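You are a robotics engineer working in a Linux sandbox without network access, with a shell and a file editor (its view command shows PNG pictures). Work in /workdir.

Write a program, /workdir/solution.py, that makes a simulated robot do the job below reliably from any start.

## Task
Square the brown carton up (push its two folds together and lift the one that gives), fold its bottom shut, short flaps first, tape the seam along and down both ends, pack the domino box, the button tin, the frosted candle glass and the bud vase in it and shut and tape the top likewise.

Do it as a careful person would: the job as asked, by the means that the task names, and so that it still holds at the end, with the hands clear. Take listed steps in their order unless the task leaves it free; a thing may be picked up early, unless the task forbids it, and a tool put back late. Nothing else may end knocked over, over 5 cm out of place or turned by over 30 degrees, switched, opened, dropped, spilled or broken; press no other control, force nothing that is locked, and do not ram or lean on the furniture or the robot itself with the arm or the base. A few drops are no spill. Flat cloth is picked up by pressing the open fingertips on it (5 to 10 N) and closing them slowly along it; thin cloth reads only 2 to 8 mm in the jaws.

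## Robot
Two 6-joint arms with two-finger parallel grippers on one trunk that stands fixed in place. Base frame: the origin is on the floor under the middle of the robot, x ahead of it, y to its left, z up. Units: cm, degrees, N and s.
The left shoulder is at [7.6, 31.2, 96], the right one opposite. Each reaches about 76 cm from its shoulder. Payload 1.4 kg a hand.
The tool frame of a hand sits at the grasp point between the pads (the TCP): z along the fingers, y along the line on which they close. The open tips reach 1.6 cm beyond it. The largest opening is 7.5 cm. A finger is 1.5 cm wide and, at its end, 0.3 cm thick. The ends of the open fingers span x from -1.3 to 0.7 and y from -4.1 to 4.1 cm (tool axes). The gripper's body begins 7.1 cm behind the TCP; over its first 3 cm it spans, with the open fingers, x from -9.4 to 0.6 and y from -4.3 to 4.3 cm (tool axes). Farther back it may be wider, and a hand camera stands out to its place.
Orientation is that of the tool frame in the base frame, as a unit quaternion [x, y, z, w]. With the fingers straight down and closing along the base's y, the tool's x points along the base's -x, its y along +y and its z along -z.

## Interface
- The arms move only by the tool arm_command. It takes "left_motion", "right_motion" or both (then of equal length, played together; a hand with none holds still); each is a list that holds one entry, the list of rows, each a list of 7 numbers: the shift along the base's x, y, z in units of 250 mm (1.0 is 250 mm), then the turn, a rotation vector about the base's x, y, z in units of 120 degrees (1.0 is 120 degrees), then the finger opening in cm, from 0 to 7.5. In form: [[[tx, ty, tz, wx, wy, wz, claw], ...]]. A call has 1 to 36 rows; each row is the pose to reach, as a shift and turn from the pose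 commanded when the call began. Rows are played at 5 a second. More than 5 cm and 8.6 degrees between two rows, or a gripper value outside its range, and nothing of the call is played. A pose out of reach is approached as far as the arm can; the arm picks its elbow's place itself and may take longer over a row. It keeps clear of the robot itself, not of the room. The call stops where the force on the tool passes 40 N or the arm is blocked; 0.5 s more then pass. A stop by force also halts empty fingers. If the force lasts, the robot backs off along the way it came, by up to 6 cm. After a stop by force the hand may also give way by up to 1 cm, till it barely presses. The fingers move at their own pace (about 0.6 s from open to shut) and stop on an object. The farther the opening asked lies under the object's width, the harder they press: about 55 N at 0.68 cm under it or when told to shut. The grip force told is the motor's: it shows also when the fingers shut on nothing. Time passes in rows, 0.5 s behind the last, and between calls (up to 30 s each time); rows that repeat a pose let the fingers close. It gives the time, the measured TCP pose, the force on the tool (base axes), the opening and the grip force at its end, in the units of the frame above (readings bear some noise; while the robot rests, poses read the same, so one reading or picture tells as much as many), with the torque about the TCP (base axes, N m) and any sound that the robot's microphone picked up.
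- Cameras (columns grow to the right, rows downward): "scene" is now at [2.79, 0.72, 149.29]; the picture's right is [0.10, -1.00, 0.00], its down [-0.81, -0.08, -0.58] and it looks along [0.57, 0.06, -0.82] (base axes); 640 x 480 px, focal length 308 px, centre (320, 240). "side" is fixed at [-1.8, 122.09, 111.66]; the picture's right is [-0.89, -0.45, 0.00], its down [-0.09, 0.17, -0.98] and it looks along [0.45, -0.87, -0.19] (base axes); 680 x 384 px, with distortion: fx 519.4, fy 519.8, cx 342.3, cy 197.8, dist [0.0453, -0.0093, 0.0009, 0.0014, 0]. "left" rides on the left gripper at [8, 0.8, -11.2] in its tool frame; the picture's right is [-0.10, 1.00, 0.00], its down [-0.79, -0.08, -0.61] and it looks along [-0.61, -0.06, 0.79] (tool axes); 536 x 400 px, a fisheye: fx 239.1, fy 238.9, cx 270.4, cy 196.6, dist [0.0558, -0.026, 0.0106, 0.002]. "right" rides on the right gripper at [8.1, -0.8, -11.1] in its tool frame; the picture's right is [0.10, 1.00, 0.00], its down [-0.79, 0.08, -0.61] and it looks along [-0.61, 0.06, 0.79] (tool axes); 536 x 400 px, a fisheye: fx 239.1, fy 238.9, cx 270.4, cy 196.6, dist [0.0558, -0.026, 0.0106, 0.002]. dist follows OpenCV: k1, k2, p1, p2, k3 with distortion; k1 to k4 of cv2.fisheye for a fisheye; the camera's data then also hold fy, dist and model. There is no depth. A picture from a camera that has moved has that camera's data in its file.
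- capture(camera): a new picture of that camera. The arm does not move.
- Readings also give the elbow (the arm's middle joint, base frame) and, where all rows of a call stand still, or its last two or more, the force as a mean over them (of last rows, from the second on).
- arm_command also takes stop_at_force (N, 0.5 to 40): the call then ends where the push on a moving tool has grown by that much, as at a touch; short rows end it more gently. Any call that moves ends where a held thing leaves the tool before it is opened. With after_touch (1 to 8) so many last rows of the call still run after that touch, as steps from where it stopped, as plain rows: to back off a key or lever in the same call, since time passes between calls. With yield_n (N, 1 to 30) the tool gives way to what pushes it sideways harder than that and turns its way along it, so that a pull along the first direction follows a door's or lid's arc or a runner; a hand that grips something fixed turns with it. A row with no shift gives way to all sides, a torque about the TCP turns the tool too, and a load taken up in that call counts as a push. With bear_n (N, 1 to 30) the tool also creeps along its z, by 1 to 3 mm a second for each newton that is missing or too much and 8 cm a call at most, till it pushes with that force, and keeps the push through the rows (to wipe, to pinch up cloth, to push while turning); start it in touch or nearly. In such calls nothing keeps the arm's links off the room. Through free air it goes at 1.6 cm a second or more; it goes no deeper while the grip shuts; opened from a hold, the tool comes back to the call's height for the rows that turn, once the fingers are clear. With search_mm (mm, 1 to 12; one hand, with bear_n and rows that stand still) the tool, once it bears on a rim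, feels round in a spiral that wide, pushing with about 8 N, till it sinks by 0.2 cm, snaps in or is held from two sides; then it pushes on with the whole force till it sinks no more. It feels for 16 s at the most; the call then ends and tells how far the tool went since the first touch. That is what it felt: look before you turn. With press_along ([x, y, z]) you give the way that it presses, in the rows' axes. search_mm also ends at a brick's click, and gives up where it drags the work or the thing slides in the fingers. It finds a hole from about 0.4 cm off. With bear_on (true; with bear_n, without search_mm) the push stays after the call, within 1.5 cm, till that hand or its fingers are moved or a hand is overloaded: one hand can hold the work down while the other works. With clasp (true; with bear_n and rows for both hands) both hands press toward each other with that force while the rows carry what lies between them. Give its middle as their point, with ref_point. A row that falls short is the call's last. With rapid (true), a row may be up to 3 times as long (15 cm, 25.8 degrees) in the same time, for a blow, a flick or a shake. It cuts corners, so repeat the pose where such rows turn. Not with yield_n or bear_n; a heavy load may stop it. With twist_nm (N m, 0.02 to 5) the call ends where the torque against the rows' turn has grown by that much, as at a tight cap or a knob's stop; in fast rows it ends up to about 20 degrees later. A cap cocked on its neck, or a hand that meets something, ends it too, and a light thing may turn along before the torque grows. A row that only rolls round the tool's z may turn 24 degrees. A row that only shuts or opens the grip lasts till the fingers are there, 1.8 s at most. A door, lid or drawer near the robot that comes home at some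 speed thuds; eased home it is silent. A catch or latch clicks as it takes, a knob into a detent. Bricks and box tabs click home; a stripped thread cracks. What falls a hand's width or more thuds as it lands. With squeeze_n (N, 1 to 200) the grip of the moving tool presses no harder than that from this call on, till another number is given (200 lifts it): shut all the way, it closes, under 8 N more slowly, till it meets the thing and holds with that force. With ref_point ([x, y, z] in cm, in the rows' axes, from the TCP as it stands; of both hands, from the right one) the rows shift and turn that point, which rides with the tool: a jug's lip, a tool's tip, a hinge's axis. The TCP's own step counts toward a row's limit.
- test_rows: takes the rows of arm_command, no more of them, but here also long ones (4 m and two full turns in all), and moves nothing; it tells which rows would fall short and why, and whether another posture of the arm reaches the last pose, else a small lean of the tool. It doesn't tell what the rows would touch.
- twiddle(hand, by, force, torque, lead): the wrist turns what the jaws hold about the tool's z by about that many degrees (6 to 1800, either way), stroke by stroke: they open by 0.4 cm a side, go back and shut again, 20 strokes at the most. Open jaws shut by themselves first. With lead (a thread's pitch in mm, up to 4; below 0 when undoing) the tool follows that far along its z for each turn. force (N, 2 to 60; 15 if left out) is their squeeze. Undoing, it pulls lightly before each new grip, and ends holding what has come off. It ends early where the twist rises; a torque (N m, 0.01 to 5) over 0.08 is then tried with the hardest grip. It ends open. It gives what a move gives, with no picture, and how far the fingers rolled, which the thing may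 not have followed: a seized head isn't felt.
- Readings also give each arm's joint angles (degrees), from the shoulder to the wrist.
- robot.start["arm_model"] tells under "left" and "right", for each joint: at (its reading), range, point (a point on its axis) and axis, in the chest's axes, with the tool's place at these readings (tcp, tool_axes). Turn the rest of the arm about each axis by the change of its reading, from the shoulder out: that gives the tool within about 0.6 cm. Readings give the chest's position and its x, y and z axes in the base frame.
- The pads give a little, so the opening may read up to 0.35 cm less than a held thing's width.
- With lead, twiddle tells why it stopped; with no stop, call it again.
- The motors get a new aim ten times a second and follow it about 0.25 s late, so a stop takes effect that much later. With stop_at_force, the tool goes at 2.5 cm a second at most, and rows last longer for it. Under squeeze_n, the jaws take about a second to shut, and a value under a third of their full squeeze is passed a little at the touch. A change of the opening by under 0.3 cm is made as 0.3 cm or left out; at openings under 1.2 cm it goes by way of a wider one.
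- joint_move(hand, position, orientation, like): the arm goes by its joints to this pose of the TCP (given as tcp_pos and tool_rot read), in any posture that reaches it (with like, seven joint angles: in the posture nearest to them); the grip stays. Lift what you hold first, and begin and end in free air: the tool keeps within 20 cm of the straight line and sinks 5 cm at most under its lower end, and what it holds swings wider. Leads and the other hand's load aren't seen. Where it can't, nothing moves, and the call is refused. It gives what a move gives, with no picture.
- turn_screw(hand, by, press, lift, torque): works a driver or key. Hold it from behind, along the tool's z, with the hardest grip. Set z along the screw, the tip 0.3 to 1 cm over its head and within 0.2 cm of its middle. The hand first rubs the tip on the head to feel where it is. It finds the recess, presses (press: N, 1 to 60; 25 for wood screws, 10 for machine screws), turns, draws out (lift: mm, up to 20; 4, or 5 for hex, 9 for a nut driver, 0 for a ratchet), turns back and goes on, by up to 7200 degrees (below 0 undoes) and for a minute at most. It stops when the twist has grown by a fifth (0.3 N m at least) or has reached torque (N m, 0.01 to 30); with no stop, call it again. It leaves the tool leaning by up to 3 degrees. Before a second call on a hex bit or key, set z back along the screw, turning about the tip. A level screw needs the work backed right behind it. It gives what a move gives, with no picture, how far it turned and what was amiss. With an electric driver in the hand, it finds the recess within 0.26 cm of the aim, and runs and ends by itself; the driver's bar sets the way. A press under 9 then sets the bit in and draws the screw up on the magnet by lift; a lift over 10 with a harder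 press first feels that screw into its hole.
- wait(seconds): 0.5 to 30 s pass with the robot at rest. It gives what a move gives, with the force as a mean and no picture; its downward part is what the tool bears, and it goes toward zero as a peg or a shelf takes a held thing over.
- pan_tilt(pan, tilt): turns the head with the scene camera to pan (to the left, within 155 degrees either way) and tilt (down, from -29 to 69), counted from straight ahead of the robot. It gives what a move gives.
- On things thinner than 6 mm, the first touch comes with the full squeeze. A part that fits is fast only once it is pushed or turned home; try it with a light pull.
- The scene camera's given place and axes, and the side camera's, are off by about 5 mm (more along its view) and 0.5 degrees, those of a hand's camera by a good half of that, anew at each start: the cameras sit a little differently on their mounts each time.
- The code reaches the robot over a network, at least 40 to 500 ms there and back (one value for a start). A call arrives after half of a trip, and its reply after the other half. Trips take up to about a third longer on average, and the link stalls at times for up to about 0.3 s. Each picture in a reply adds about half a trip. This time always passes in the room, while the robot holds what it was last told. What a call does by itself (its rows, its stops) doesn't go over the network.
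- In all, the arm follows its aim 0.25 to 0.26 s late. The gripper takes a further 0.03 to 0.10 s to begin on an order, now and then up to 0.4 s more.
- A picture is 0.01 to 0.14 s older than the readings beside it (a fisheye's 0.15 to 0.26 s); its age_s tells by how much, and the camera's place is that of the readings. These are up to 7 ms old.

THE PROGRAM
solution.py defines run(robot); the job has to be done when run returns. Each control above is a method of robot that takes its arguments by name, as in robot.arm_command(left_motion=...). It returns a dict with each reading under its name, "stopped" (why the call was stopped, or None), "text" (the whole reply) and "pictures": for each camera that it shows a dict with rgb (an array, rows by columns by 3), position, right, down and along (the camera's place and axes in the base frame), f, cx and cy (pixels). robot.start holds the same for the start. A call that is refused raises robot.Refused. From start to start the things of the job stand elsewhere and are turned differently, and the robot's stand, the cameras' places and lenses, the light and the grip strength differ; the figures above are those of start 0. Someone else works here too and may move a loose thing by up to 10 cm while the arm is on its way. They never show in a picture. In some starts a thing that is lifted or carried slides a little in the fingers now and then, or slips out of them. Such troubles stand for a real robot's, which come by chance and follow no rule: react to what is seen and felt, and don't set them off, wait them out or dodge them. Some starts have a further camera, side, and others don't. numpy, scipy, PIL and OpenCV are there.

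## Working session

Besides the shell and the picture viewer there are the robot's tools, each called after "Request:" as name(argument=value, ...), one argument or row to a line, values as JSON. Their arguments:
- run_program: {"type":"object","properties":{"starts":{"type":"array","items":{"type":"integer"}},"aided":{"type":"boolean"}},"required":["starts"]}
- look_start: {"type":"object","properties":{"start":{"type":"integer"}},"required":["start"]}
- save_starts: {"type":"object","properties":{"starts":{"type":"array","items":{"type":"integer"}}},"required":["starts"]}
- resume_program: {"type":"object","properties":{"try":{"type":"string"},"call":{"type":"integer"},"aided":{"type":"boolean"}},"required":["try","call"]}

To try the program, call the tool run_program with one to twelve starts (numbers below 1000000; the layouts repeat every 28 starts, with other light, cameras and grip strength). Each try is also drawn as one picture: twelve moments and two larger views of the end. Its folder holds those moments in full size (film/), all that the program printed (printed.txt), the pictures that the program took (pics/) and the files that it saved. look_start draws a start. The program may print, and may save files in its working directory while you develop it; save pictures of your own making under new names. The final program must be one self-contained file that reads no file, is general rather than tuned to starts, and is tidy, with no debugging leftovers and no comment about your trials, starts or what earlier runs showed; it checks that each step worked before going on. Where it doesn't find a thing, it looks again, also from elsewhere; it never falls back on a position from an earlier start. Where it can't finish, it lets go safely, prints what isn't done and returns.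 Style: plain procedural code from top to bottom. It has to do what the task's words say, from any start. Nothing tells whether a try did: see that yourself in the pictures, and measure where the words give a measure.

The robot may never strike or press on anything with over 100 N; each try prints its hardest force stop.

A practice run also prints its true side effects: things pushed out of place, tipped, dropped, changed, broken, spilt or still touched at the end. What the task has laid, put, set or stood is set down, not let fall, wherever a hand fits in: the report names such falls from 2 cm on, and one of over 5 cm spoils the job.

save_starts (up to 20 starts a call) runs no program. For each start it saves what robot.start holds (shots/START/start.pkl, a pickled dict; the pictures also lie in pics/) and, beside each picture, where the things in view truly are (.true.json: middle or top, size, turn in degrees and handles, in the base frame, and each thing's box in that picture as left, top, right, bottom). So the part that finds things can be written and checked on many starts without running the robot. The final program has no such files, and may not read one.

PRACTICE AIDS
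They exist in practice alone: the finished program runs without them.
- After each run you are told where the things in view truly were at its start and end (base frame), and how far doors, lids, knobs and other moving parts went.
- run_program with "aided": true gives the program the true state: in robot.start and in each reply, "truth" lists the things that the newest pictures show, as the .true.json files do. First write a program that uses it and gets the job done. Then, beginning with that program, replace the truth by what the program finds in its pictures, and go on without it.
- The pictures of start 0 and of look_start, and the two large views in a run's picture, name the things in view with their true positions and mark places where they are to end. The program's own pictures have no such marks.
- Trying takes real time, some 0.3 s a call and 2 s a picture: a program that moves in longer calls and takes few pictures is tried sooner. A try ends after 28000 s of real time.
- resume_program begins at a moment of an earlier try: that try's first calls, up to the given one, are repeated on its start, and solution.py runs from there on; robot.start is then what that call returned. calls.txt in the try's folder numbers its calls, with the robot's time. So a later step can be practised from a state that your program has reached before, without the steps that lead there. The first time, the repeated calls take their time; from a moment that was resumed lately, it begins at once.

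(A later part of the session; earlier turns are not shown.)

```bash
cd /workdir && cat src/32_vision.py
```

```text
# ---------------------------------------------------------------- seeing

# Redness and blueness against the table's green, the least and the most brightness, and the spread of the hue.
COLOURS = {
    'card': (0.415, -0.12, -2.0, 1.2, 0.05), 'red': (1.1, 0.0, -1.5, 1.0, 0.15), 'blue': (-0.1, 0.55, -1.5, 0.8, 0.2),
    'orange': (0.65, -0.52, -1.2, 0.8, 0.13), 'grey': (0.19, 0.17, -0.45, 1.0, 0.04), 'beige': (0.21, 0.07, -0.2, 0.7, 0.04),
    'white': (0.24, 0.12, 0.55, 2.0, 0.08),
}
GREEN = {}      # the table's colour in each camera
OFFSET = np.zeros(3)    # what is to be added to places seen by the scene camera to get the arms' places


def project(pic, points):
    """The pixels at which a picture shows these points."""
    x, y, z = np.moveaxis((points - pic['position']) @ pic['axes'], -1, 0)
    if pic.get('model') == 'fisheye':
        r = np.hypot(x, y) + 1e-9
        a = np.minimum(np.arctan2(r, z), 1.6)
        scale = a * np.polyval([*pic['dist'][3::-1], 1], a * a) / r
    else:
        scale = 1 / np.maximum(z, 1e-3)
    return np.stack([pic['cx'] + pic['f'] * x * scale, pic['cy'] + pic['f'] * y * scale], -1)


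def read_picture(camera, pic):
    """Adds to a picture each pixel's redness, blueness and brightness against the table's."""
    logs = np.log(cv2.GaussianBlur(pic['rgb'].astype(np.float32), (0, 0), 0.7) + 4)
    red, green, blue = np.moveaxis(logs, -1, 0)
    table = (red - green < -0.08) & (np.abs(blue - green + 0.15) < 0.2) & (green > 3.5)
    if table.sum() > 4000 or camera not in GREEN:
        GREEN[camera] = np.median(logs[table], axis=0) if table.any() else np.log(vec(76, 92, 79))
    red, green, blue = np.moveaxis(logs - GREEN[camera].astype(np.float32), -1, 0)
    return dict(pic, tints=np.dstack([red - green, blue - green, (red + green + blue) / 3, np.ones_like(red)]),
                cx=pic['cx'] - 0.5, cy=pic['cy'] - 0.5,
                axes=np.column_stack([pic['right'], pic['down'], pic['along']]),
                position=vec(*pic['position']) + OFFSET * (camera == 'scene'))


def picture(camera):
    return read_picture(camera, call('capture', camera=camera)['pictures'][camera])


def likeness(tints, colour):
    """For each pixel: 1 where it has the colour, -1 where it shows the table, 0 where it shows something else."""
    u, v, dim, bright, spread = COLOURS[colour]
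    redness, blueness, light, free = np.moveaxis(tints, -1, 0)
    part = (redness * u + blueness * v) / (u * u + v * v)
    astray = np.hypot(redness - np.clip(part, -0.3, 1.35) * u, blueness - np.clip(part, -0.3, 1.35) * v)
    fits = np.clip(2 - astray / np.maximum(spread * part, 0.06), 0, 1) * np.where(part < 0.5, light < 0.4, (light > dim) & (light < bright))
    return np.clip(4 * part - 2, -1, 1) * fits * free


def from_above(pic, image, level, step=1.0):
    """The image laid on a level over the table, with the place of each of its cells."""
    places = np.stack([*np.mgrid[14:100:step, -78:64:step], np.full(np.mgrid[14:100:step, -78:64:step][0].shape, level)], -1)
    pixels = project(pic, places).astype(np.float32)
    return cv2.remap(image.astype(np.float32), pixels[..., 0], pixels[..., 1], cv2.INTER_LINEAR), places


def zoomed(pic, points, margin, size):
    """The part of a picture that shows these points and a margin around them, enlarged to a given size."""
    pixels = project(pic, np.vstack([points + margin * way for way in (X, -X, Y, -Y)]))
    low, high = np.maximum(pixels.min(0), -50), np.minimum(pixels.max(0), 700)
    scale = size / max((high - low).max(), 10)
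    shape = np.maximum((high - low) * scale, 4).astype(int)
    tints = cv2.warpAffine(pic['tints'], np.column_stack([np.eye(2), -low]) * scale, tuple(shape.tolist()))
    return dict(pic, tints=tints, f=pic['f'] * scale, cx=(pic['cx'] - low[0]) * scale, cy=(pic['cy'] - low[1]) * scale)


def paint(pic, parts):
    """An image that holds in each pixel the number of the last of these convex parts that covers it."""
    labels = np.zeros(pic['tints'].shape[:2], np.uint8)
    for number, points in enumerate(parts, 1):
        hull = cv2.convexHull(np.clip(project(pic, points) * 16, -1e6, 1e6).astype(np.int32))
        cv2.fillConvexPoly(labels, hull, number, shift=4)
    return labels


def climb(worth, start, steps, rounds=4):
    """Changes numbers by ever smaller steps for as long as their worth grows."""
    best, value = np.array(start, float), worth(start)
    for level in range(rounds):
        for _ in range(8):
            before = value
            for change in np.diag(steps)[np.nonzero(steps)] / 2 ** level:
                for trial in (best + change, best - change):
                    new = worth(trial)
                    if new > value:
                        best, value = trial, new
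                        break
            if value == before:
                break
    return best, value


def brick(size, middle):
    return np.array(list(itertools.product((-0.5, 0.5), repeat=3))) * size + middle


def rounded(*rings, middle=(0, 0)):
    """Points on level rings (radius, height)."""
    return np.array([(middle[0] + r * cos(a), middle[1] + r * sin(a), z) for r, z in rings for a in range(0, 360, 20)])


def shape_of(name):
    """The coloured convex parts of a thing, as it stands on the table."""
    length, width, height = SIZE[name]
    if name == 'tape gun':
        return [('red', brick((12.6, 2.0, 3.6), (-9.0, -1.75, 2.9))), ('orange', rounded((5.3, 0.6), (5.3, 5.4), middle=(3.5, 0.8))),
                ('red', rounded((3.4, 5.6), middle=(3.5, 0.8)))]
    if name == 'bud vase':
        return [('orange', rounded((1.7, 0), (2.4, 1.5), (2.4, 3.0), (1.3, 5.0))), ('orange', rounded((1.2, 5.0), (1.4, 7.1)))]
    if name == 'frosted candle glass':
        return [('grey', rounded((2.2, 0.6), (2.75, 6.6)))]
    if name == 'leaflet':
        return [('white', brick((0, width, height), (0, 0, height / 2)) @ rot(Y, 30).T)]
    if 'shaker' in name:
        return [('beige', np.vstack([rounded((1.6, 0.3), (2.2, height - 0.4), middle=(end * (length / 2 - 1.7), 0)) for end in (1, -1)]))]
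    return [('red' if name == 'domino box' else 'blue', brick(SIZE[name], (0, 0, height / 2)))]


def placed(shape, x, y, turn):
    return [points @ rot(Z, turn).T + vec(x, y, TABLE) for _, points in shape]


def parts_of(name):
    return placed(shape_of(name), *WORLD[name][0][:2], WORLD[name][1]) if name in WORLD else []


def spill(like, inside):
    """How much of a colour shows just outside an outline."""
    rim = ndimage.binary_dilation(inside, iterations=8) & ~ndimage.binary_dilation(inside, iterations=3)
    return np.maximum(like, 0)[rim].sum() / max(rim.sum(), 1)


def fit_thing(pic, name, place, reach=4.0):
    """Fits a thing's outline near a place. Gives how well it shows there (1 at best), and its place."""
    shape = shape_of(name)
    start = vec(*place[0][:2], place[1])
    view = zoomed(pic, np.vstack(placed(shape, *start)), reach, 150)
    maps = [likeness(view['tints'], colour) for colour, _ in shape]

    def worth(numbers):
        labels = paint(view, placed(shape, *numbers))
        return sum(like[labels == number].sum() for number, like in enumerate(maps, 1))
    steps = vec(1.6, 1.6, 0 if is_round(name) else 12)
    best, value = climb(worth, start, steps, 5)
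    inside = paint(view, placed(shape, *best)) > 0
    return value / max(inside.sum(), 200) - spill(np.max(maps, axis=0), inside), (best[:2], best[2])


def find_thing(pic, name):
    """Tries the likeliest spots on the table for a thing. Gives how well it shows at the best one, and its place."""
    colour, points = shape_of(name)[name == 'tape gun']
    middle = points.mean(0)
    like, places = from_above(pic, likeness(pic['tints'], colour), TABLE + middle[2])
    blur = min(SIZE[name][1] / 3, 8)
    blobs = ndimage.gaussian_filter(np.maximum(like, 0), blur) - ndimage.gaussian_filter(np.maximum(like, 0), 2 * blur)
    peaks = (blobs == ndimage.maximum_filter(blobs, 5)) & (inside_table(np.moveaxis(places, -1, 0)) > -1)
    turns = [0] if is_round(name) or name == 'leaflet' else range(0, 360 if name == 'tape gun' else 180, 45)
    found = [fit_thing(pic, name, WORLD[name])] if name in WORLD else []
    if not found or found[0][0] < 0.65:
        for spot in places[peaks][np.argsort(-blobs[peaks])[:3]]:
            found += [fit_thing(pic, name, (spot - rot(Z, turn) @ middle, turn), reach=6) for turn in turns]
    return max(found, key=lambda one: one[0], default=(0, None))


def claim(pic, parts):
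    """Marks the pixels of something that has been found, so that they count for nothing else."""
    pic['tints'][ndimage.binary_dilation(paint(pic, parts) > 0), 3] = 0


def find_edges(pic):
    green, places = from_above(pic, np.hypot(pic['tints'][..., 0], pic['tints'][..., 1]) < 0.1, TABLE, 0.5)
    top = places[ndimage.binary_opening(green > 0.5, iterations=2)]
    if len(top) < 4000:
        raise Trouble('the table is not to be seen')
    EDGES.update(near=np.percentile(top[:, 0], 0.3), right=np.percentile(top[:, 1], 0.2), left=np.percentile(top[:, 1], 99.8))


def carton_panels(numbers):
    """The corners of the carton's walls and flaps, and its middle, for x, y, turn, shear and four flap angles."""
    x, y, turn, shear, *flaps = numbers
    across, along = 7.67 * vec(cos(shear), sin(shear), 0), 11.17 * Y
    panels = []
    for middle, half, height, angle in zip((across, -across, along, -along), (along, along, across, across), (5.1, 5.1, 4.7, 4.7), flaps):
        out = unit(np.cross(half, Z))
        out *= np.sign(out @ middle)
        middle, narrow = middle + 0.17 * out, half - 0.2 * unit(half)
        low, high = middle - height * Z, middle + height * Z
        rim = high + 7.5 * (cos(angle) * Z - sin(angle) * out)
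        foot = low - 7.5 * (out if CARTON['shut'] else Z)
        panels += [(low - half, low + half, high + half, high - half), (high - narrow, high + narrow, rim + narrow, rim - narrow),
                   (low - narrow, low + narrow, foot + narrow, foot - narrow)]
    panels = np.array(panels) @ (rot(Z, turn) @ CARTON['stance']).T
    mid = vec(x, y, TABLE - panels[..., 2].min())
    return panels + mid, mid


def carton_numbers():
    return vec(*CARTON['mid'][:2], CARTON['turn'], CARTON['shear'], *CARTON['flaps'])


def fit_carton(pic, start):
    """Fits the carton's outline and the edges between its panels.

    Gives how much of the picture that explains, how well it shows (1 at best), and its numbers."""
    view = zoomed(pic, carton_panels(start)[0].reshape(-1, 3), 6, 260)
    card, tape = likeness(view['tints'], 'card'), likeness(view['tints'], 'orange')
    like = np.where(tape > 0, np.maximum(tape, card), card)
    behind = paint(view, parts_of('leaflet')) > 0
    like[behind] -= np.maximum(likeness(view['tints'], 'white'), 0)[behind] + 0.2 * (like[behind] <= 0)
    weight, light = np.maximum(card, 0), np.clip(view['tints'][..., 2], -0.3, 0.7)
    layers = [(like - 6 * weight * light ** 2).ravel(), weight.ravel(), (weight * light).ravel()]

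    def labels(numbers):
        panels = carton_panels(numbers)[0]
        middles = panels.mean(1)
        return paint(view, panels[np.argsort(middles[:, 2] - np.linalg.norm(middles - pic['position'], axis=1))])

    def worth(numbers):
        each = labels(numbers).ravel()
        gain, area, total = (np.bincount(each, layer, 13)[1:] for layer in layers)
        unlikely = 5 * np.abs((numbers - start)[3:]).sum() + 50 * np.maximum(numbers[4:] - 98, 0).sum()
        return gain.sum() + 6 * (total ** 2 / (area + 1e-3)).sum() - unlikely
    locked = abs(CARTON['shear']) > 80 or CARTON['shut'] or max(CARTON['flaps'][2:]) > 70
    best = climb(worth, start, vec(2, 2, 6, 0, 0, 0, 0, 0), 2)[0]
    best, value = climb(worth, best, vec(1, 1, 3, 0 if locked else 6, *[12 * CARTON['stance'][2, 2]] * 4), 5)
    inside = labels(best) > 0
    shows = like[inside].sum() / max(np.abs(like[inside]).sum(), 0.7 * inside.sum(), 200) - 2 * spill(like * ~behind, inside)
    return value * (pic['f'] / view['f']) ** 2, shows, best


def keep_carton(numbers):
    panels, mid = carton_panels(numbers)
    CARTON.update(mid=mid, turn=numbers[2], shear=numbers[3], flaps=list(numbers[4:]))
    corners = (panels.reshape(-1, 3) - mid) @ rot(Z, numbers[2])
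    WORLD['carton'] = (mid + rot(Z, numbers[2]) @ (corners.max(0) + corners.min(0)) / 2, numbers[2])
    SIZE['carton'] = tuple(np.ptp(corners, axis=0))
    return mid, rot(Z, numbers[2])


def expect(**changes):
    """Notes what the next step is to make of the carton."""
    GUESSES.append(dict(GUESSES[-1] if GUESSES else CARTON, **changes))


def see_carton():
    """Looks whether the carton is as it was or as expected, if need be farther around. Gives its middle and its axes."""
    pic, guesses, fits = picture('scene'), GUESSES + [dict(CARTON)], []
    for off in sorted(itertools.product((0, -7, 7), (0, -7, 7), (0, -25, 25)), key=np.count_nonzero):
        for guess in guesses:
            CARTON.update(guess)
            fits.append((*fit_carton(pic, carton_numbers() + vec(*off, 0, 0, 0, 0, 0)), guess))
        _, shows, numbers, guess = max(fits, key=lambda fit: fit[0])
        if shows > 0.85:
            break
    if shows < 0.65:
        CARTON.update(guesses[-1])
        raise Trouble('the carton is not to be made out')
    CARTON.update(guess)
    GUESSES.clear()
    return keep_carton(numbers)


def find_flat(pic):
    """Finds the flat carton. Its bottom flaps are those that leave the short wall on the left in the upper layer."""
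    like, places = from_above(pic, likeness(pic['tints'], 'card'), TABLE + 0.7, 0.5)
    patches = ndimage.label(ndimage.binary_opening(like > 0.3, iterations=3) & (inside_table(np.moveaxis(places, -1, 0)) > -2)
                            & (places[..., 0] < EDGES['near'] + 60))[0]
    if not patches.any():
        return False
    middle, size, turn = cv2.minAreaRect(places[patches == np.bincount(patches.ravel())[1:].argmax() + 1][:, :2].astype(np.float32))
    CARTON.update(stance=LYING, shut=False, shear=-FLAT, flaps=[0, 0, 0, 0])
    _, shows, best = fit_carton(pic, vec(*middle, wrap(turn + 90 * (size[0] > size[1]), 180), -FLAT, 0, 0, 0, 0))
    mid, A = keep_carton(best)
    spots = mid + 0.3 * Z + np.arange(-11, 11.1, 0.5)[:, None, None] * A[:, 0] + np.arange(-6, 6.01, 0.1)[:, None] * A[:, 1]
    pixels = project(pic, spots).astype(np.float32)
    light = cv2.remap(pic['tints'][..., 2], pixels[..., 0], pixels[..., 1], cv2.INTER_LINEAR).mean(0)
    groove = (light[:-14] + light[14:]) / 2 - light[7:-7]
    if groove[:40].max() > groove[-40:].max():
        keep_carton(best + vec(0, 0, wrap(best[2] + 180) - best[2], 0, 0, 0, 0, 0))
    print('flat', shows, groove[:40].max() * 100, groove[-40:].max() * 100)
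    if shows < 0.7:
        CARTON.clear()
    return bool(CARTON)


def look():
    """Finds all that stands on the table. Gives the names of the things that show well."""
    pic, shown = picture('scene'), []
    if not PLACES or not EDGES:
        find_edges(pic)
    for name in ('leaflet', 'carton', 'tape gun', 'domino box', 'button tin', 'bud vase', 'tall shaker', 'short shaker', 'frosted candle glass'):
        if name == 'carton':
            if CARTON or find_flat(pic):
                claim(pic, carton_panels(carton_numbers())[0])
                shown.append(name)
        elif name not in PACKED:
            shows, place = find_thing(pic, name)
            if shows > (0.35 if name == 'leaflet' else 0.45):
                WORLD[name] = (place[0], 0 if is_round(name) else place[1])
                claim(pic, parts_of(name))
                shown.append(name)
    return shown


def look_for(*names):
    """Looks till these things show well, also with the head turned and the hands drawn farther back."""
    for pan, out in ((0, 0), (15, 7), (-15, 7)):
        if out:
            move(**{hand: (vec(30 - out, 42 * SIDE[hand], 108), leaning(X, 10), AIM[hand][2]) for hand in SIDE})
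            call('pan_tilt', pan=pan, tilt=55)
        missing = set(names) - set(look())
        if out:
            call('pan_tilt', pan=0, tilt=55)
        if not missing:
            return
    raise Trouble('not found: ' + ', '.join(missing))


def finger_astray(pic, hand):
    """How far the scene camera sees the tip of a hand's nearer finger from where the arm's readings put it."""
    p, R = pose(hand)
    side, half = -np.sign(R[0, 1]), opening(hand) / 2
    edge = ((0.6, 1.6, 0.3), (-0.8, 1.6, 0.3), (-2.3, 0, 0.75), (-7.0, -4.8, 2.0), (0.6, -4.8, 2.0))
    finger = p + np.array([(x, side * (half + y), z) for x, z, thick in edge for y in (0, thick)]) @ R.T
    window = p + R @ vec(0, side * half, 1.6) + rounded((2.2, 0))
    view = zoomed(pic, window, 3, 200)
    dark = np.clip((view['tints'][..., 1] - 0.03) * 15, -1, 1) * (view['tints'][..., 2] < 0.5)

    def worth(off):
        near, inside = (paint(view, [part + vec(*off, 0)]) > 0 for part in (window, finger))
        return dark[near & inside].mean() - np.maximum(dark, 0)[near & ~inside].mean()
    return max((climb(worth, start, vec(0.5, 0.5)) for start in itertools.product((-1.2, 0, 1.2), (-1, 0, 1))), key=lambda found: found[1])


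def calibrate():
    """Shows the scene camera both hands' fingertips, to learn how far off it sees things."""
    middle = vec(*PLACES['folding'], TABLE + 13)
    ways = {hand: tips_at(hand, middle + 8 * SIDE[hand] * Y, leaning(-SIDE[hand] * Y, 42), 5) for hand in SIDE}
    move(**{hand: swing(hand, (ways[hand][0] + 9 * Z, *ways[hand][1:])) + [ways[hand]] for hand in SIDE})
    pic = picture('scene')
    found = [off for off, shows in (finger_astray(pic, hand) for hand in SIDE) if shows > 0.5]
    print('calibrate', *[finger_astray(pic, hand) for hand in SIDE])
    OFFSET[:2] -= np.sum(found, axis=0) / (len(found) + 0.3)
    move(**{hand: shifted(hand, 9 * Z) for hand in SIDE})
    rest('left', 'right')
```

```bash
cd /workdir && cat src/40_carton.py src/42_turn.py
```

```text
# ---------------------------------------------------------------- making up the carton

def drag(middle, to, spin):
    """Presses on the flat carton with both hands and slides it over the table."""
    def spot(hand, f):
        return middle + f * (to - middle) + rot(Z, (f - 0.5) * spin) @ Y * 10 * SIDE[hand]

    def hand_at(hand, f, up=0.0, down=0.0, pull=0.0):
        push = pull * unit(spot(hand, 1) - spot(hand, 0)) - down * Z
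        return tips_at(hand, spot(hand, f) + (1.0 + up) * Z, leaning(rot(Z, -30 * SIDE[hand]) @ X, 22), 0, push)
    move(**{hand: swing(hand, hand_at(hand, 0, up=16)) for hand in SIDE})
    move(**{hand: hand_at(hand, 0, up=2.5) for hand in SIDE})
    move(**{hand: hand_at(hand, 0, down=6) for hand in SIDE}, speed=4)
    move(**{hand: [hand_at(hand, f, down=6, pull=5.5) for f in (0, 0.25, 0.5, 0.75, 1)] for hand in SIDE}, speed=7)
    move(**{hand: [hand_at(hand, 1, down=4), hand_at(hand, 1, up=2), hand_at(hand, 1, up=16)] for hand in SIDE}, speed=15)


def square_up(middle, A, widths):
    """Pushes the two folds together and lifts the right one, which gives.

    The lower finger of each hand rests on the table, so the opening sets the height at which the upper one meets
    its fold."""
    along = A[:, 1]
    R = {hand: A @ rot(X, -28 * SIDE[hand]) @ DOWN for hand in SIDE}
    width = dict(zip(SIDE, widths))

    def before(hand, up):
        return tips_at(hand, middle + SIDE[hand] * (20.5 + 0.44 * width[hand]) * along + up * Z, R[hand], width[hand])

    def pushing(hand, p, push):
        return (*loaded(hand, p, R[hand], push), width[hand])

    def arc(angle):
        return right + 15 * (along * (1 - cos(angle)) + Z * sin(angle))

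    def squeeze(*steps):
        move(left=[pushing('left', left, -force * along - 5 * Z) for angle, force in steps],
             right=[pushing('right', arc(angle), force * unit(left - arc(angle))) for angle, force in steps], speed=7)
        angles()
    move(**{hand: swing(hand, before(hand, 17)) for hand in SIDE})
    move(**{hand: before(hand, 2.4) for hand in SIDE})
    move(**{hand: before(hand, -0.4) for hand in SIDE}, speed=3)
    left, right = (pose(hand)[0] for hand in SIDE)
    move(left=pushing('left', left, -along - 5 * Z),
         right=[pushing('right', right + far * along, 2.5 * along - 3 * Z) for far in (0, 4.2)], speed=4)
    left, right = (vec(*pose(hand)[0][:2], p[2]) for hand, p in zip(SIDE, (left, right)))
    squeeze((0, 12), (3, 22), (10, 22), (16, 16), (24, 13))
    squeeze((32, 11), (44, 9), (56, 7), (70, 6), (84, 5))
    squeeze((70, 2), (55, 1), (42, 0))
    move(right=[shifted('right', 4 * Z - 3 * along), shifted('right', 9 * Z - 4 * along)],
         left=[before('left', 2), before('left', 17)], speed=12)


def pinch(hand, force):
    """Shuts the fingers on one layer of card."""
    width = grip(hand, 0, force); angles()
    if not 0.12 < width < 0.55:
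        raise Trouble('a flap was missed')


def flap_grip(root, A, slope, lean=50):
    """The right hand's pose on the flap that points to the robot from root and rises by slope."""
    d = A @ rot(Y, slope) @ X
    return root - 5.0 * d, frame(d * cos(lean) + A[:, 1] * sin(lean), d)


def stand_up(root, A, end):
    """Pinches the upper bottom flap of the lying carton and stands it bottom up. The hand keeps its hold.

    The wrist cannot come level with the flap, so the hand rises while it shuts and the carton tilts into its grip."""
    B, R = A @ rot(Y, 42), flap_grip(root, A, 42)[1]

    def under(ahead, up, width):
        return root + A @ vec(ahead - 7.5, 0, up) + B @ vec(2.8, 0, width / 2), R, width
    move(right=swing('right', under(-6, 9, 7.5)))
    move(right=[under(-5.5, 0.7, 7.5), under(0.3, 0.3, 7.5), under(0.3, 0.5, 4.4)], speed=7); angles()
    move(right=[under(1.5, 3.5, 3.2), under(2.7, 6.5, 2.2), under(4, 9.5, 0), under(5, 12.5, 0)], speed=8, squeeze_n=200); angles()
    pinch('right', 200)
    move(right=[(*flap_grip(vec(*root[:2], TABLE + 22), A, 65), 0), (*flap_grip(end + vec(-5, 0, 5), np.eye(3), 90), 0),
                (*flap_grip(end + vec(-1, 0, 3), np.eye(3), 95), 0)], speed=8, turn=30); angles()
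    move(right=[(*flap_grip(end + by, np.eye(3), slope), 0) for by, slope in ((vec(-1, 0, 1), 97), (-0.3 * Z, 95))], speed=4); angles()


# ---------------------------------------------------------------- folding flaps

def hinge(mid, A, side):
    """The middle of an upper flap's crease, and the way out from it."""
    return mid + A @ (side * vec(7.67, 11.17, 0)) + Z * (5.1 if side[0] else 4.7), A @ side


def astride(hand, root, out, toward, lean, width, up=5.0, roll=0.0, push=(0, 0, 0)):
    """The pose with a finger on either side of a standing flap, rolled inward about its crease."""
    Q = rot(np.cross(out, Z), roll)
    return tips_at(hand, root + up * Q[:, 2], Q @ leaning(toward, lean), width, push)


def facing(hand, root, out, inward, up, lean, sideways=0.0, down=0.0, width=4.0):
    """The pose of a hand that comes from outside a wall, with its fingertips so far inward and up from the crease."""
    return tips_at(hand, root - inward * out + up * Z, leaning(-out, lean), width, -sideways * out - down * Z)


def on_flap(hand, root, out, angle, lean, force, width=4.0):
    """The pose with the fingertips on a flap that is folded in by angle, pushing square to it."""
    c, s, slope = cos(angle), sin(angle), max(angle, 24)
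    return facing(hand, root, out, 5.7 * s - 0.5 * c, 5.7 * c + 0.5 * s, lean, force * cos(slope), force * sin(slope), width)


def push_flap(hand, root, out, angle, goal, leans, backing):
    """Pushes a flap on from an angle to the goal, harder where it holds back.

    The hand's lean goes from the first of the leans to the second; backing gives the other hand's pose for a push."""
    force = 3.0
    for _ in range(24):
        ahead = angle + 12
        move(**{hand: on_flap(hand, root, out, ahead, np.interp(ahead, (30, 75), leans), force),
                OTHER[hand]: backing(force * cos(max(ahead, 24)))}, speed=6); angles()
        p, R = pose(hand)
        tip = p + 1.5 * R[:, 2] - root
        angle = bearing((tip[2], -tip @ out)) + 5
        force = max(2.0, force + 0.13 * (ahead - angle))
        print('    push', angle, force)
        if angle > goal:
            return
        if force > 14:
            break
    raise Trouble('a flap is stuck')


def take_far_flap(root, A, end):
    """Pinches the far flap of the carton that stands bottom up, and slides it into place. The hand keeps its hold."""
    p, R = flap_grip(root, A, 90)
    ajar = p + 1.5 * A[:, 0]
    move(right=swing('right', (ajar + 8 * Z, R, 7.5)))
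    move(right=[(ajar, R, 7.5), (p, R, 3)], speed=7)
    pinch('right', 200)
    move(right=(*flap_grip(end, np.eye(3), 95), 0), speed=6, turn=25)


def bend_walls(mid, shear):
    """With the right hand still on the far flap: takes the near one, and bends the walls over so that they stay open.

    The left hand goes in at the flap's middle, where the tube is wide, and opens it as it slides toward the corner."""
    def holds(shear, force=0.0, width=0.0, along=6.0, lean=42, up=4.5):
        across, push = 7.67 * rot(Z, shear) @ X, force * rot(Z, shear) @ Y
        return dict(left=astride('left', mid - across + vec(0, along, 5.1), -X, -Y, lean, width, up, push=-push),
                    right=(*loaded('right', *flap_grip(mid + across + 4.9 * Z, np.eye(3), 96), push), 0))

    def go(*steps, **how):
        move(**{hand: [holds(*step)[hand] for step in steps] for hand in SIDE}, **how); angles()
    move(left=swing('left', holds(shear, 0, 7.5, -0.5, 25, 11)['left']))
    go((shear, 0, 7.5, -0.5, 25), speed=8)
    go((max(shear, -48), 0, 2.6, 0, 25), (-32, 0, 1.6, 4, 36), (-28, 0, 1.6), speed=6)
    pinch('left', 200)
    go((-25, 2), (-10, 3), (10, 4), (28, 5), (45, 5), speed=5)
    go((30, 2), (15, 0), (0, 0), speed=5)
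    grip('left', 5)
    move(left=holds(0, 0, 5, up=12)['left'], speed=10); angles()


def fold_first(mid, angle):
    """With the right hand still on the far flap: sets the walls square, and folds the left flap, which keeps them so.

    The flap is first rolled in between the long ones in a pinch. Then it is pushed near the held corner, where the
    push does not shear the tube."""
    def anchor(slope):
        return (*flap_grip(mid + vec(7.67, 0, 4.9), np.eye(3), slope), 0)
    root, out = hinge(mid, np.eye(3), Y)
    flap = ('left', root + 0.5 * X, out, X, 44)
    ajar = ('left', root + 0.5 * X + (1 - 3.75 * sin(angle)) * out, out, X, 44, 7.5)
    move(left=swing('left', astride(*ajar, up=12)), right=anchor(100))
    move(left=astride(*ajar), speed=10)
    move(left=[astride(*flap, 4), astride(*flap, 2)], speed=4)
    pinch('left', 40)
    move(left=[astride(*flap, 0, roll=roll) for roll in (13, 26, 38, 50)], speed=6, turn=25); angles()
    move(left=[astride(*flap, 0, roll=24), astride(*flap, 4, roll=22), astride(*flap, 4, up=12, roll=10)], speed=8); angles()
    corner = root + 4.2 * X
    move(left=[facing('left', corner, out, -1, 11, 42), facing('left', corner, out, -1, 5.8, 42)], right=anchor(97))
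    push_flap('left', corner, out, 8, 72, (43, 43), lambda push: anchor(97))
    move(left=[on_flap('left', corner, out, 35, 42, 0), facing('left', corner, out, 1, 10, 40)], speed=10); angles()
    crease_down(mid - 2 * X, np.eye(3), left=135)
    grip('right', 4)
    move(right=shifted('right', vec(0, -5, 6)), speed=12)


def fold(hand, mid, A, side, lean=42):
    """Pushes a flap over with one hand while the other, at this lean, backs the opposite wall."""
    other, (root, out), wall = OTHER[hand], hinge(mid, A, side), hinge(mid, A, -side)

    def backing(push):
        return facing(other, *wall, -0.5, -1.2, lean, push, width=6)
    above, beside = facing(other, *wall, -4.5, 11, lean, width=6), facing(other, *wall, -3, -1.2, lean, width=6)
    move(**{hand: swing(hand, facing(hand, root, out, -6, 11, 25)), other: swing(other, above)})
    move(**{hand: facing(hand, root, out, -5.5, 5.6, 20), other: beside})
    move(**{hand: on_flap(hand, root, out, -20, 18, 0), other: backing(0.5)}, speed=6)
    push_flap(hand, root, out, -20, 68, (18, 37), backing)
    move(**{hand: on_flap(hand, root, out, 92, 38, 8), other: backing(0.5)}, speed=6); angles()
    move(**{hand: [on_flap(hand, root, out, 50, 45, 0), facing(hand, root, out, -2, 11, 45)], other: [beside, above]}, speed=12)
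    angles()


def crease_down(mid, A, **depths):
    """Each of the named hands bends the half folded short flap on its side so far down; bent far, it stays level."""
    flaps = {hand: (hand, *hinge(mid, A, SIDE[hand] * Y)) for hand in depths}
    down = ((35, 42, 0), (60, 40, 1), (80, 38, 3), (97, 36, 4), (115, 32, 4), (135, 26, 4), (152, 15, 4))
    move(**{hand: swing(hand, facing(*flaps[hand], 1, 10, 40)) for hand in depths})
    move(**{hand: [on_flap(*flaps[hand], *step) for step in down if step[0] <= depths[hand]] for hand in depths}, speed=6); angles()
    move(**{hand: [on_flap(*flaps[hand], *step, 0) for step in ((depths[hand] * 0.75, 32), (75, 36), (40, 40))]
            + [facing(*flaps[hand], -4, 12, 40)] for hand in depths}, speed=12); angles()


def turn_carton(mid, A, to, B):
    """Pinches the near long flap with the left hand, and slides and turns the carton over the table."""
    def on_way(f, width, up=5.0):
        Q = turned(f * rotvec(B @ A.T)) @ A
        root, out = hinge(mid + f * (to - mid), Q, -X)
        return astride('left', root + 4 * Q[:, 1], out, -Q[:, 1], 42, width, up)
    move(left=swing('left', on_way(0, 7, 11)))
    move(left=on_way(0, 7, 4), speed=8)
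    pinch('left', 40)
    move(left=[on_way(f, 0, 4.2) for f in (0.25, 0.5, 0.75, 1)], speed=8, turn=25); angles()
    grip('left', 5); angles()
    move(left=on_way(1, 5, 12), speed=10)


def catch_short(mid, A):
    """Keeps the left flap down with one hand, and rolls the far flap in over it with the other."""
    short, (root, out) = ('left', *hinge(mid, A, Y)), hinge(mid, A, X)
    flap = ('right', root - 7.5 * A[:, 1], out, A[:, 1], 62)
    move(left=swing('left', facing(*short, 1, 10, 45)), right=swing('right', astride(*flap, 7, 11)))
    move(left=[on_flap(*short, *step) for step in ((45, 48, 0), (75, 46, 1), (88, 45, 2))], right=astride(*flap, 7, 4.5), speed=7); angles()
    pinch('right', 200)
    for roll in (20, 40, 55, 64):
        move(right=astride(*flap, 0, 4.5, roll, push=-3 * Z - 2 * out), speed=6, turn=25); angles()
    move(right=[astride(*flap, 0, 4.5, 36), astride(*flap, 3, 4.5, 34), astride(*flap, 3, 12, 25)], speed=8); angles()
    move(left=[on_flap(*short, 60, 45, 0), facing(*short, -3, 11, 45)], speed=10); angles()


# ---------------------------------------------------------------- turning the carton over

def on_corner(hand, at, Q, pitch, gap, push):
    """The pose with the outer pad on a long wall, so far from the point at; the other finger is before the end wall."""
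    s = SIDE[hand]
    B = Q @ rot(Y, pitch) @ rot(Z, -42 * s)
    R = frame(B[:, 0], -B[:, 2])
    tip = at + s * gap * Q[:, 1]
    p = tip - 1.6 * B[:, 0] - 3.0 * s * B[:, 1]
    return (*loaded(hand, p, R, push * (0.1 * Z - s * Q[:, 1]), R.T @ (tip - p)), 6.0)


def tip_over(mid, A, to):
    """Lifts the near end of the bottom-up carton between both hands, and stands the carton on its far end."""
    Q = A @ rot(Z, -90)
    ahead = Q[:, 0]

    def go(*steps, **how):
        move(**{hand: [on_corner(hand, at, Q, *step) for at, *step in steps] for hand in SIDE}, **how)
    start, end = mid - 7.3 * ahead + 0.5 * Z, vec(*to[:2], TABLE + 18.7)
    move(**{hand: swing(hand, on_corner(hand, start - 3 * ahead + 12 * Z, Q, 45, 11, 0)) for hand in SIDE})
    go((start - 3 * ahead + 3 * Z, 22, 10, 0), speed=12)
    go((start - 2.5 * ahead + 0.5 * Z, 16, 9.7, 0), speed=6)
    go(*[(start + 0.5 * ahead, 14, gap, push) for gap, push in ((9, 0), (7.9, 0), (7.9, 4))], speed=4); body()
    for f, up in ((0.1, 4), (0.3, 7), (0.5, 8), (0.75, 6), (1, 2.5)):
        go((start + f * (end - start) + up * Z, 14 + 76 * f, 7.9, 4.5), speed=8, turn=25); body()
    go((end - 0.5 * Z, 90, 7.9, 4), speed=4); body()
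    go((end, 90, 7.9, 0), (end + Z, 90, 10, 0), (end + 9 * Z, 70, 14, 0), speed=6); body()


def set_upright(root, A, to):
    """Pinches the upper short flap of the carton that stands on its end, and sets the carton on its bottom."""
    p, R = flap_grip(root, A, 8, 35)
    back = p - 7 * R[:, 2]
    move(right=swing('right', (back + 6 * Z, R, 7.5)))
    move(right=[(back + 0.5 * Z, R, 7.5), (p + 0.5 * Z, R, 7.5)], speed=8); body()
    pinch('right', 30); body()
    B, half = rot(Z, -90), rot(Z, (bearing(A[:, 0]) - 90) / 2)
    end = vec(*to[:2], TABLE + 10.05) + 11.17 * B[:, 0]
    steps = ((root + 5 * Z, A, 20), ((root + end) / 2 + 10 * Z, half, 60), (end + 6 * Z, B, 95))
    for step in steps:
        move(right=(*flap_grip(*step, 35), 0), speed=8, turn=30); body()
    move(right=(*flap_grip(end - 0.4 * Z, B, 92, 35), 0), speed=4); body()
    grip('right', 4)
    move(right=shifted('right', 8 * Z), speed=10); body()
```

```bash
cd /workdir && cat src/45_tape.py src/50_things.py
```

```text
# ---------------------------------------------------------------- the tape gun

# Points in the gun's own axes: toward its nose, toward its roll, and up as it lies on the table.
BUTT = vec(-8.5, -1.72, -0.7)
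HANDLE = vec(-5.3, -1.72, -0.7)
ROLLER = vec(14.1, -5.1, 0)
WORKING = rot(Y, -10) @ DOWN @ rot(Z, 180)      # the tool's axes in the working grip
GUN_LEVEL = TABLE + 2.6


def gun_grasp(place, point, axes):
    B = rot(Z, place[1])
    return vec(*place[0][:2], GUN_LEVEL) + B @ point, B @ axes


def gun_at(mid, A, spot, tilt, ahead=0.0, down=0.0):
    """The pose with the roller at a spot (across, along, up) of the carton, pushing along the seam and down."""
    nose, roll = A @ vec(0, -cos(tilt), -sin(tilt)), A @ vec(0, -sin(tilt), cos(tilt))
    B = np.column_stack([nose, roll, np.cross(nose, roll)])
    push = ahead * A[:, 1] - down * Z
    return (*loaded('right', mid + A @ spot + B @ (HANDLE - ROLLER), B @ WORKING, push, WORKING.T @ (ROLLER - HANDLE)), 0)


def roller_now(mid, A):
    p, R = pose('right')
    return A.T @ (p + R @ WORKING.T @ (ROLLER - HANDLE) - mid)


def roller_astray(mid, A, before):
    """How far across the carton the scene camera sees the taped roller from where the arm's readings put it."""
    pic, (p, R) = picture('scene'), pose('right')
    roller = p + (rounded((1.35, -2.4), (1.35, 2.4)) + ROLLER - HANDLE) @ (R @ WORKING.T).T
    view = zoomed(pic, roller, 4, 200)
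    like = likeness(view['tints'], 'orange') - 0.5 * np.maximum(likeness(view['tints'], 'card'), 0)

    def worth(off):
        return like[paint(view, [roller + A @ vec(off[0], 0, off[1])]) > 0].mean() - 0.03 * (abs(off[0] - before) + abs(off[1]))
    off, shows = max((climb(worth, (across, 0), vec(0.8, 0.8)) for across in (-2, 0, 2)), key=lambda found: found[1])
    print('roller', off, shows * 10)
    return off[0] if shows > 0.15 else before


def pressing(mid, A, tip, out, down, width):
    """The left hand's pose on the carton's top, coming from the side out."""
    return tips_at('left', mid + A @ tip, leaning(-A @ out, 47), width, -down * Z)


def tape_missing(mid, A):
    """How many cm of the seam and of the near end show no tape."""
    pic = picture('scene')
    line = [(0, along, 5.6) for along in np.arange(-10.5, 10.6, 0.5)] + [(0, 11.4, up) for up in np.arange(2, 4.6, 0.5)]
    pixels = project(pic, mid + (np.array(line)[:, None] + np.arange(-1.0, 1.1, 0.5)[:, None] * X) @ A.T).astype(np.float32)
    tape = cv2.remap(likeness(pic['tints'], 'orange').astype(np.float32), pixels[..., 0], pixels[..., 1], cv2.INTER_LINEAR)
    print('tape', ''.join('%d' % np.clip(5 * (v + 1), 0, 9) for v in tape.mean(1)))
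    return 0.5 * (tape.mean(1) < 0.3).sum()


def tape(mid, A):
    """Holds the flaps shut and runs the gun up the far end, along the seam and down the near end."""
    trim, aside = np.zeros(3), np.zeros(3)

    def go(along, up, tilt, ahead=0.0, down=0.0, free=(0, 0)):
        spot = vec(0, along, up) + aside
        words = move(right=gun_at(mid, A, spot + trim, tilt, ahead, down), speed=5, turn=20)
        at = roller_now(mid, A)
        trim[:] += np.clip(spot - at, -2, 2) * vec(0.4, *free) * vec(1, 0.6, 0.6)
        roll_log((along, up, tilt, ahead, down), at, trim, words)
        return at

    def hold(along, up, down, width):
        return pressing(mid, A, vec(0, along, up), rot(Z, -24) @ Y, down, width)

    def beside(across, up, down):
        return pressing(mid, A, vec(across, -2, up), X, down, 6)
    move(right=shifted('right', 4 * Z), speed=6)
    move(right=shifted('right', 18 * Z), speed=12)
    move(right=swing('right', gun_at(mid, A, vec(0, -15, 14), 80)), left=swing('left', hold(6, 16, 0, 7.5)), speed=12, turn=30)
    move(left=[hold(6, 9.5, 0, 7.5), hold(6, 7.5, 10, 7.5), hold(6, 6, 16, 6), hold(6, 6, 18, 5.5)], speed=6); angles()
    go(-10.5, 8.5, 80)
    go(-10.5, 8.0, 80)
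    aside[0] = -roller_astray(mid, A, 0.0); true_aside(mid, A); mark('aim')
    go(-15, 7, 82)
    go(-14.5, 0, 84)
    go(-14, -0.5, 84, free=(0, 1))
    at, up = go(-12.6, -0.5, 84, 7), -0.5
    while at[2] < 2.2 and up < 8:
        up += 1
        at = go(-12.6, up, 84, 7)
    while at[2] < 5.8 and up < 12:
        at = go(-12.6, up, 83, 1.5)
        up += 0.8
    for _ in range(4):
        if go(-9.6, 6.9, 80, 0, 0.5, (1, 0))[1] > -9.9:
            break
    go(-9.4, 6.7, 77, 0, 4, (1, 0))
    go(-9.2, 6.7, 75, 0, 8, (1, 0))
    go(-6, 6.7, 73, 0, 9, (1, 0))
    go(-3, 6.7, 72, 0, 9, (1, 0))
    aside[0] = -roller_astray(mid, A, -aside[0]); true_aside(mid, A); mark('half')
    move(left=[hold(7, 6, 0, 5.5), hold(8, 8.5, 0, 5.5)], speed=8); angles()
    move(left=[shifted('left', 12 * A[:, 0], 6), beside(13, 10, 0)])
    move(left=[beside(6, 8, 0), beside(6, 6, 0), beside(6, 6, 22)], speed=6); angles()
    go(3, 6.7, 55, 0, 9, (1, 0))
    go(7, 6.7, 46, 0, 9, (1, 0))
    go(10.4, 6.7, 41, 0, 9, (1, 0))
    snap('scene')
    for _ in range(5):
        if go(12.8, 6.7, 40, 0, 2, (1, 0))[1] > 12.5:
            break
    for _ in range(5):
        if go(12.8, 3.8, 38, free=(0, 1))[2] < 4.4:
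            break
    go(12.6, 3.6, 38, -7, 0, (0, 1))
    for up in (1.5, 0.2, 0.2, 0.2):
        if go(12.6, up, 41, -7, 0, (0, 1))[2] < 0.7:
            break
    for tilt in (46, 51):
        go(12.6, 0.3, tilt, -6)
    trim[:] = 0
    go(16, 2, 50)
    move(right=[gun_at(mid, A, vec(0, 17, 13), 55), gun_at(mid, A, vec(-22, 12, 16), 55)], speed=12)
    move(left=[beside(6, 6, 0), beside(9, 14, 0)], speed=8); angles()


# ---------------------------------------------------------------- the things to pack

def footprint(name):
    """Balls that cover a thing's foot."""
    (middle, axes, half) = block_of(name)
    return np.array([(*(middle + f * (half[0] - half[1] + 0.6) * axes[:, 0])[:2], TABLE, half[1]) for f in (-1, 0, 1)])


def grasp_pose(name, place, hold):
    """The hand's pose for a hold (way round, lean, way beyond the middle, skew, slant) of a thing at a place."""
    (middle, turn), (way, lean, beyond, skew, slant) = place, hold
    along = rot(Z, turn + way) @ X
    p = vec(*middle[:2], TABLE + THINGS[name]['height'] + abs(slant) / 35) + beyond * along
    return p, rot(along, slant) @ leaning(rot(Z, skew) @ along, lean)


def around(name, later=False):
    """The blocks that stand around a thing: now, or later when its turn to be packed has come."""
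    gone = ['carton'] + list(THINGS)[:list(THINGS).index(name)] if later else []
    blocks = [block_of(other) for other in WORLD if other not in gone + [name]] + [side_wall()]
    return blocks + [(vec(*PLACES['packing'], TABLE), np.eye(3), vec(9, 12.5, 18))] * later


def ease(hand, p, R, blocks, width=7.5):
    """How much room, in cm, a pose leaves to the joints' ends and to everything around."""
    joints = min(room(hand, p, R), room(hand, p + 5 * Z, R) + 4) / 4
    if joints < 0.5:
        return joints - 5
    fist = hand_balls(hand, p, R, width)
    balls = np.vstack([fist, arm_balls(hand, p, R)])
    gaps = [gap_to_block(balls, *block) for block in blocks]
    return min(2.5, joints, *gaps, (balls[:, 2] - balls[:, 3]).min() - TABLE + 1, gap_to_trunk(fist))


def best_holds(hand, name, place, holds, blocks):
    """The holds that will do, each behind its worth and its hand, the best first."""
    rated = [(ease(hand, *grasp_pose(name, place, hold), blocks), hold) for hold in holds]
    return sorted(((gap - abs(hold[1] - 35) / 100 - abs(hold[2]) / 20 - abs(hold[3]) / 15 - abs(hold[4]) / 8, hand, hold)
                   for gap, hold in rated if gap > 1), reverse=True)


def packing_holds(name, later=False):
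    thing = THINGS[name]
    turns = itertools.product(range(-90, 91, 10), [0]) if is_round(name) else itertools.product((0, 180), (0, -12, 12))
    holds = [(way, thing['lean'], thing['beyond'], skew, 0) for way, skew in turns]
    return sorted((found for hand in thing['hands'] for found in best_holds(hand, name, WORLD[name], holds, around(name, later))),
                  reverse=True)


def any_holds(hand, name, place, blocks):
    end = SIZE[name][0] / 2 - 2
    if is_round(name):
        holds = itertools.product(range(-90, 91, 15), (20, 35, 45, 52, 60), [0], [0], [0])
    else:
        holds = itertools.product((0, 180), (0, 15, 30, 42, 52), (0, -end, end), (0, -12, 12, -22, 22), (0, -14, 14))
    return best_holds(hand, name, place, holds, blocks)


def free_spots(name, zones):
    """Spots on the table that are clear of the zones and of all else, with their distance from the nearest."""
    blocks = zones + around(name)
    spots = []
    for x, y in itertools.product(np.arange(28, 70, 3.0), np.arange(-56, 57, 3.0)):
        ball = vec(x, y, TABLE + 0.5, SIZE[name][0] / 2)[None]
        gap = min(*(gap_to_block(ball, *block) for block in blocks), inside_table(ball[0]) - ball[0, 3] - 2)
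        if gap > 2 and min(np.hypot(x - 6, y - 30), np.hypot(x - 6, y + 30)) < 63:
            spots.append((min(gap, 6), vec(x, y)))
    return spots


def plan_shift(name, zones, handy_only):
    """A hand, a hold and a new place for a thing; if may be, one where it can be taken for packing."""
    thing, plans = THINGS[name], []
    spots, now, later = free_spots(name, zones), around(name), around(name, True)
    for hand in SIDE:
        holds, packer = any_holds(hand, name, WORLD[name], now), hand if hand in thing['hands'] else OTHER[hand]
        for (worth, _, hold), (gap, spot) in itertools.product(holds[:1] + holds[1:9:3], spots):
            outward = bearing(spot - vec(6, 30 * SIDE[packer]))
            for swivel in (0, -25, 25):
                place = (spot, outward + swivel - hold[0])
                there = ease(hand, *grasp_pose(name, place, (*hold[:3], 0, 0)), now)
                if there > 1.2:
                    handy = ease(packer, *grasp_pose(name, place, (hold[0], thing['lean'], thing['beyond'], 0, 0)), later)
                    far = np.linalg.norm(spot - WORLD[name][0][:2])
                    use = min(handy, 2) if handy > 1.5 else -np.linalg.norm(spot - vec(6, 30 * SIDE[packer])) / 3
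                    if handy > 1.5 or not handy_only:
                        plans.append((worth + there + use + gap / 3 - far / 40 - abs(swivel) / 100, hand, hold, place))
    return max(plans, key=lambda plan: plan[0])[1:] if plans else None


def shift(name, zones, handy_only=False):
    """Puts a thing where it is out of the zones and handy. Tells whether there was a way to take hold of it."""
    plan = plan_shift(name, zones, handy_only)
    print('plan', name, plan)
    if plan:
        hand, hold, place = plan
        take(hand, name, *grasp_pose(name, WORLD[name], hold))
        rise(hand, 0)
        set_down(hand, *grasp_pose(name, place, (*hold[:3], 0, 0)))
        WORLD[name] = (place[0], 0 if is_round(name) else place[1])
        rest(hand)
    return bool(plan)


def plan_draw(name):
    """A hand, its axes and a way along which a flat thing can be drawn to where it can be gripped."""
    (middle, turn), blocks, plans = WORLD[name], around(name), []
    top = vec(*middle[:2], TABLE + SIZE[name][2])
    for heading in range(75, 286, 15):
        for far in range(2, 25, 2):
            way = far * rot(Z, heading) @ X
            if min(gap_to_block(footprint(name) + vec(*way, 0), *block) for block in blocks) < 0.9:
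                break
            holds = [any_holds(hand, name, (top + way, turn), blocks)[:1] for hand in SIDE] if far % 4 == 0 else []
            plans += [(worth - far / 8, way) for found in holds for worth, *_ in found]
    for _, way in sorted(plans, key=lambda plan: -plan[0]):
        poses = []
        for hand, lean, roll in itertools.product(SIDE, (35, 45, 55), (-90, 0, 90)):
            R = leaning(unit(top - vec(6, 30 * SIDE[hand], top[2])), lean) @ rot(Z, roll)
            poses.append((min(ease(hand, top + f * way - 1.5 * R[:, 2], R, blocks, 0) for f in (0, 0.5, 1)) - lean / 200, hand, R))
        gap, hand, R = max(poses, key=lambda one: one[0])
        if gap > 1:
            return hand, R, way
    return None


def draw_nearer(name):
    """Presses on a flat thing that cannot be gripped where it lies, and slides it over the table."""
    plan = None if is_round(name) else plan_draw(name)
    print('draw', name, plan)
    if plan:
        hand, R, way = plan
        top = vec(*WORLD[name][0][:2], TABLE + SIZE[name][2])

        def on(f, up, down=0.0):
            return tips_at(hand, top + f * way + up * Z, R, 0, down * (0.4 * unit(way) * (f > 0) - Z))
        move(**{hand: swing(hand, hover(hand, *on(0, 0))) + [on(0, 7), on(0, 2)]})
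        move(**{hand: on(0, 0, 4)}, speed=3)
        move(**{hand: [on(0.1, 0, 4), on(1, 0, 4)]}, speed=5)
        move(**{hand: on(1, 1)}, speed=8)
        rise(hand, 0)
        rest(hand)
        WORLD[name] = (top + way, WORLD[name][1])
    return bool(plan)


def free_up(name, zones):
    """For a thing that no hand can grip: moves off its nearest neighbour, or else slides it to a better place."""
    middle = WORLD[name][0][:2]
    if any(any_holds(hand, name, WORLD[name], around(name)) for hand in SIDE):
        return False
    near = (vec(*middle, TABLE) - 3 * X, np.eye(3), vec(14, 14, 5))
    apart = sorted((np.linalg.norm(WORLD[other][0][:2] - middle), other) for other in THINGS if other in WORLD and other != name)
    return any(shift(other, zones + [near]) for far, other in apart if far < 13) or draw_nearer(name)


def put_in(hand, name, mid, A):
    """Sets the thing in the hand down in the carton. The hand goes in and out through the middle of the opening."""
    thing = THINGS[name]
    across, along = thing['place']
    ahead, width = -SIDE[hand] * A[:, 1], opening(hand) + 0.9
    slant = rot(A[:, 1], -np.sign(across) * 12)
    R = slant @ leaning(ahead, thing['lean'])
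    p = vec(*mid[:2], TABLE + 1.15 + thing['height']) + A @ vec(across - np.sign(across) * 0.3, along, 0) + thing['beyond'] * ahead
    entry = p + ahead * (6.2 - (p - mid) @ ahead) - 0.5 * across * A[:, 0]
    top = vec(*entry[:2], TABLE + 19.5 + thing['height'])
    move(**{hand: swing(hand, (top + 2 * Z, R, 0)) + [(top, R, 0)]}, speed=15)
    angles(); tell(name)
    move(**{hand: [(vec(*entry[:2], TABLE + 13 + thing['height']), R, 0), (entry + 6 * Z, R, 0), (p + 4 * Z, R, 0)]}, speed=8)
    angles(); tell(name)
    move(**{hand: (p - 0.7 * Z, R, 0)}, speed=4)
    angles(); tell(name)
    if pose(hand)[0][2] > p[2] + 2:
        raise Trouble(f'the {name} does not go down to the bottom of the carton')
    LOAD[hand] = EMPTY
    del WORLD[name]
    PACKED.append(name)
    grip(hand, width)
    move(**{hand: [(p + 3.5 * slant[:, 2], R, width), (entry + 7 * Z, R, width), (top, R, width)]}, speed=8)
    angles(); tell(name)
```

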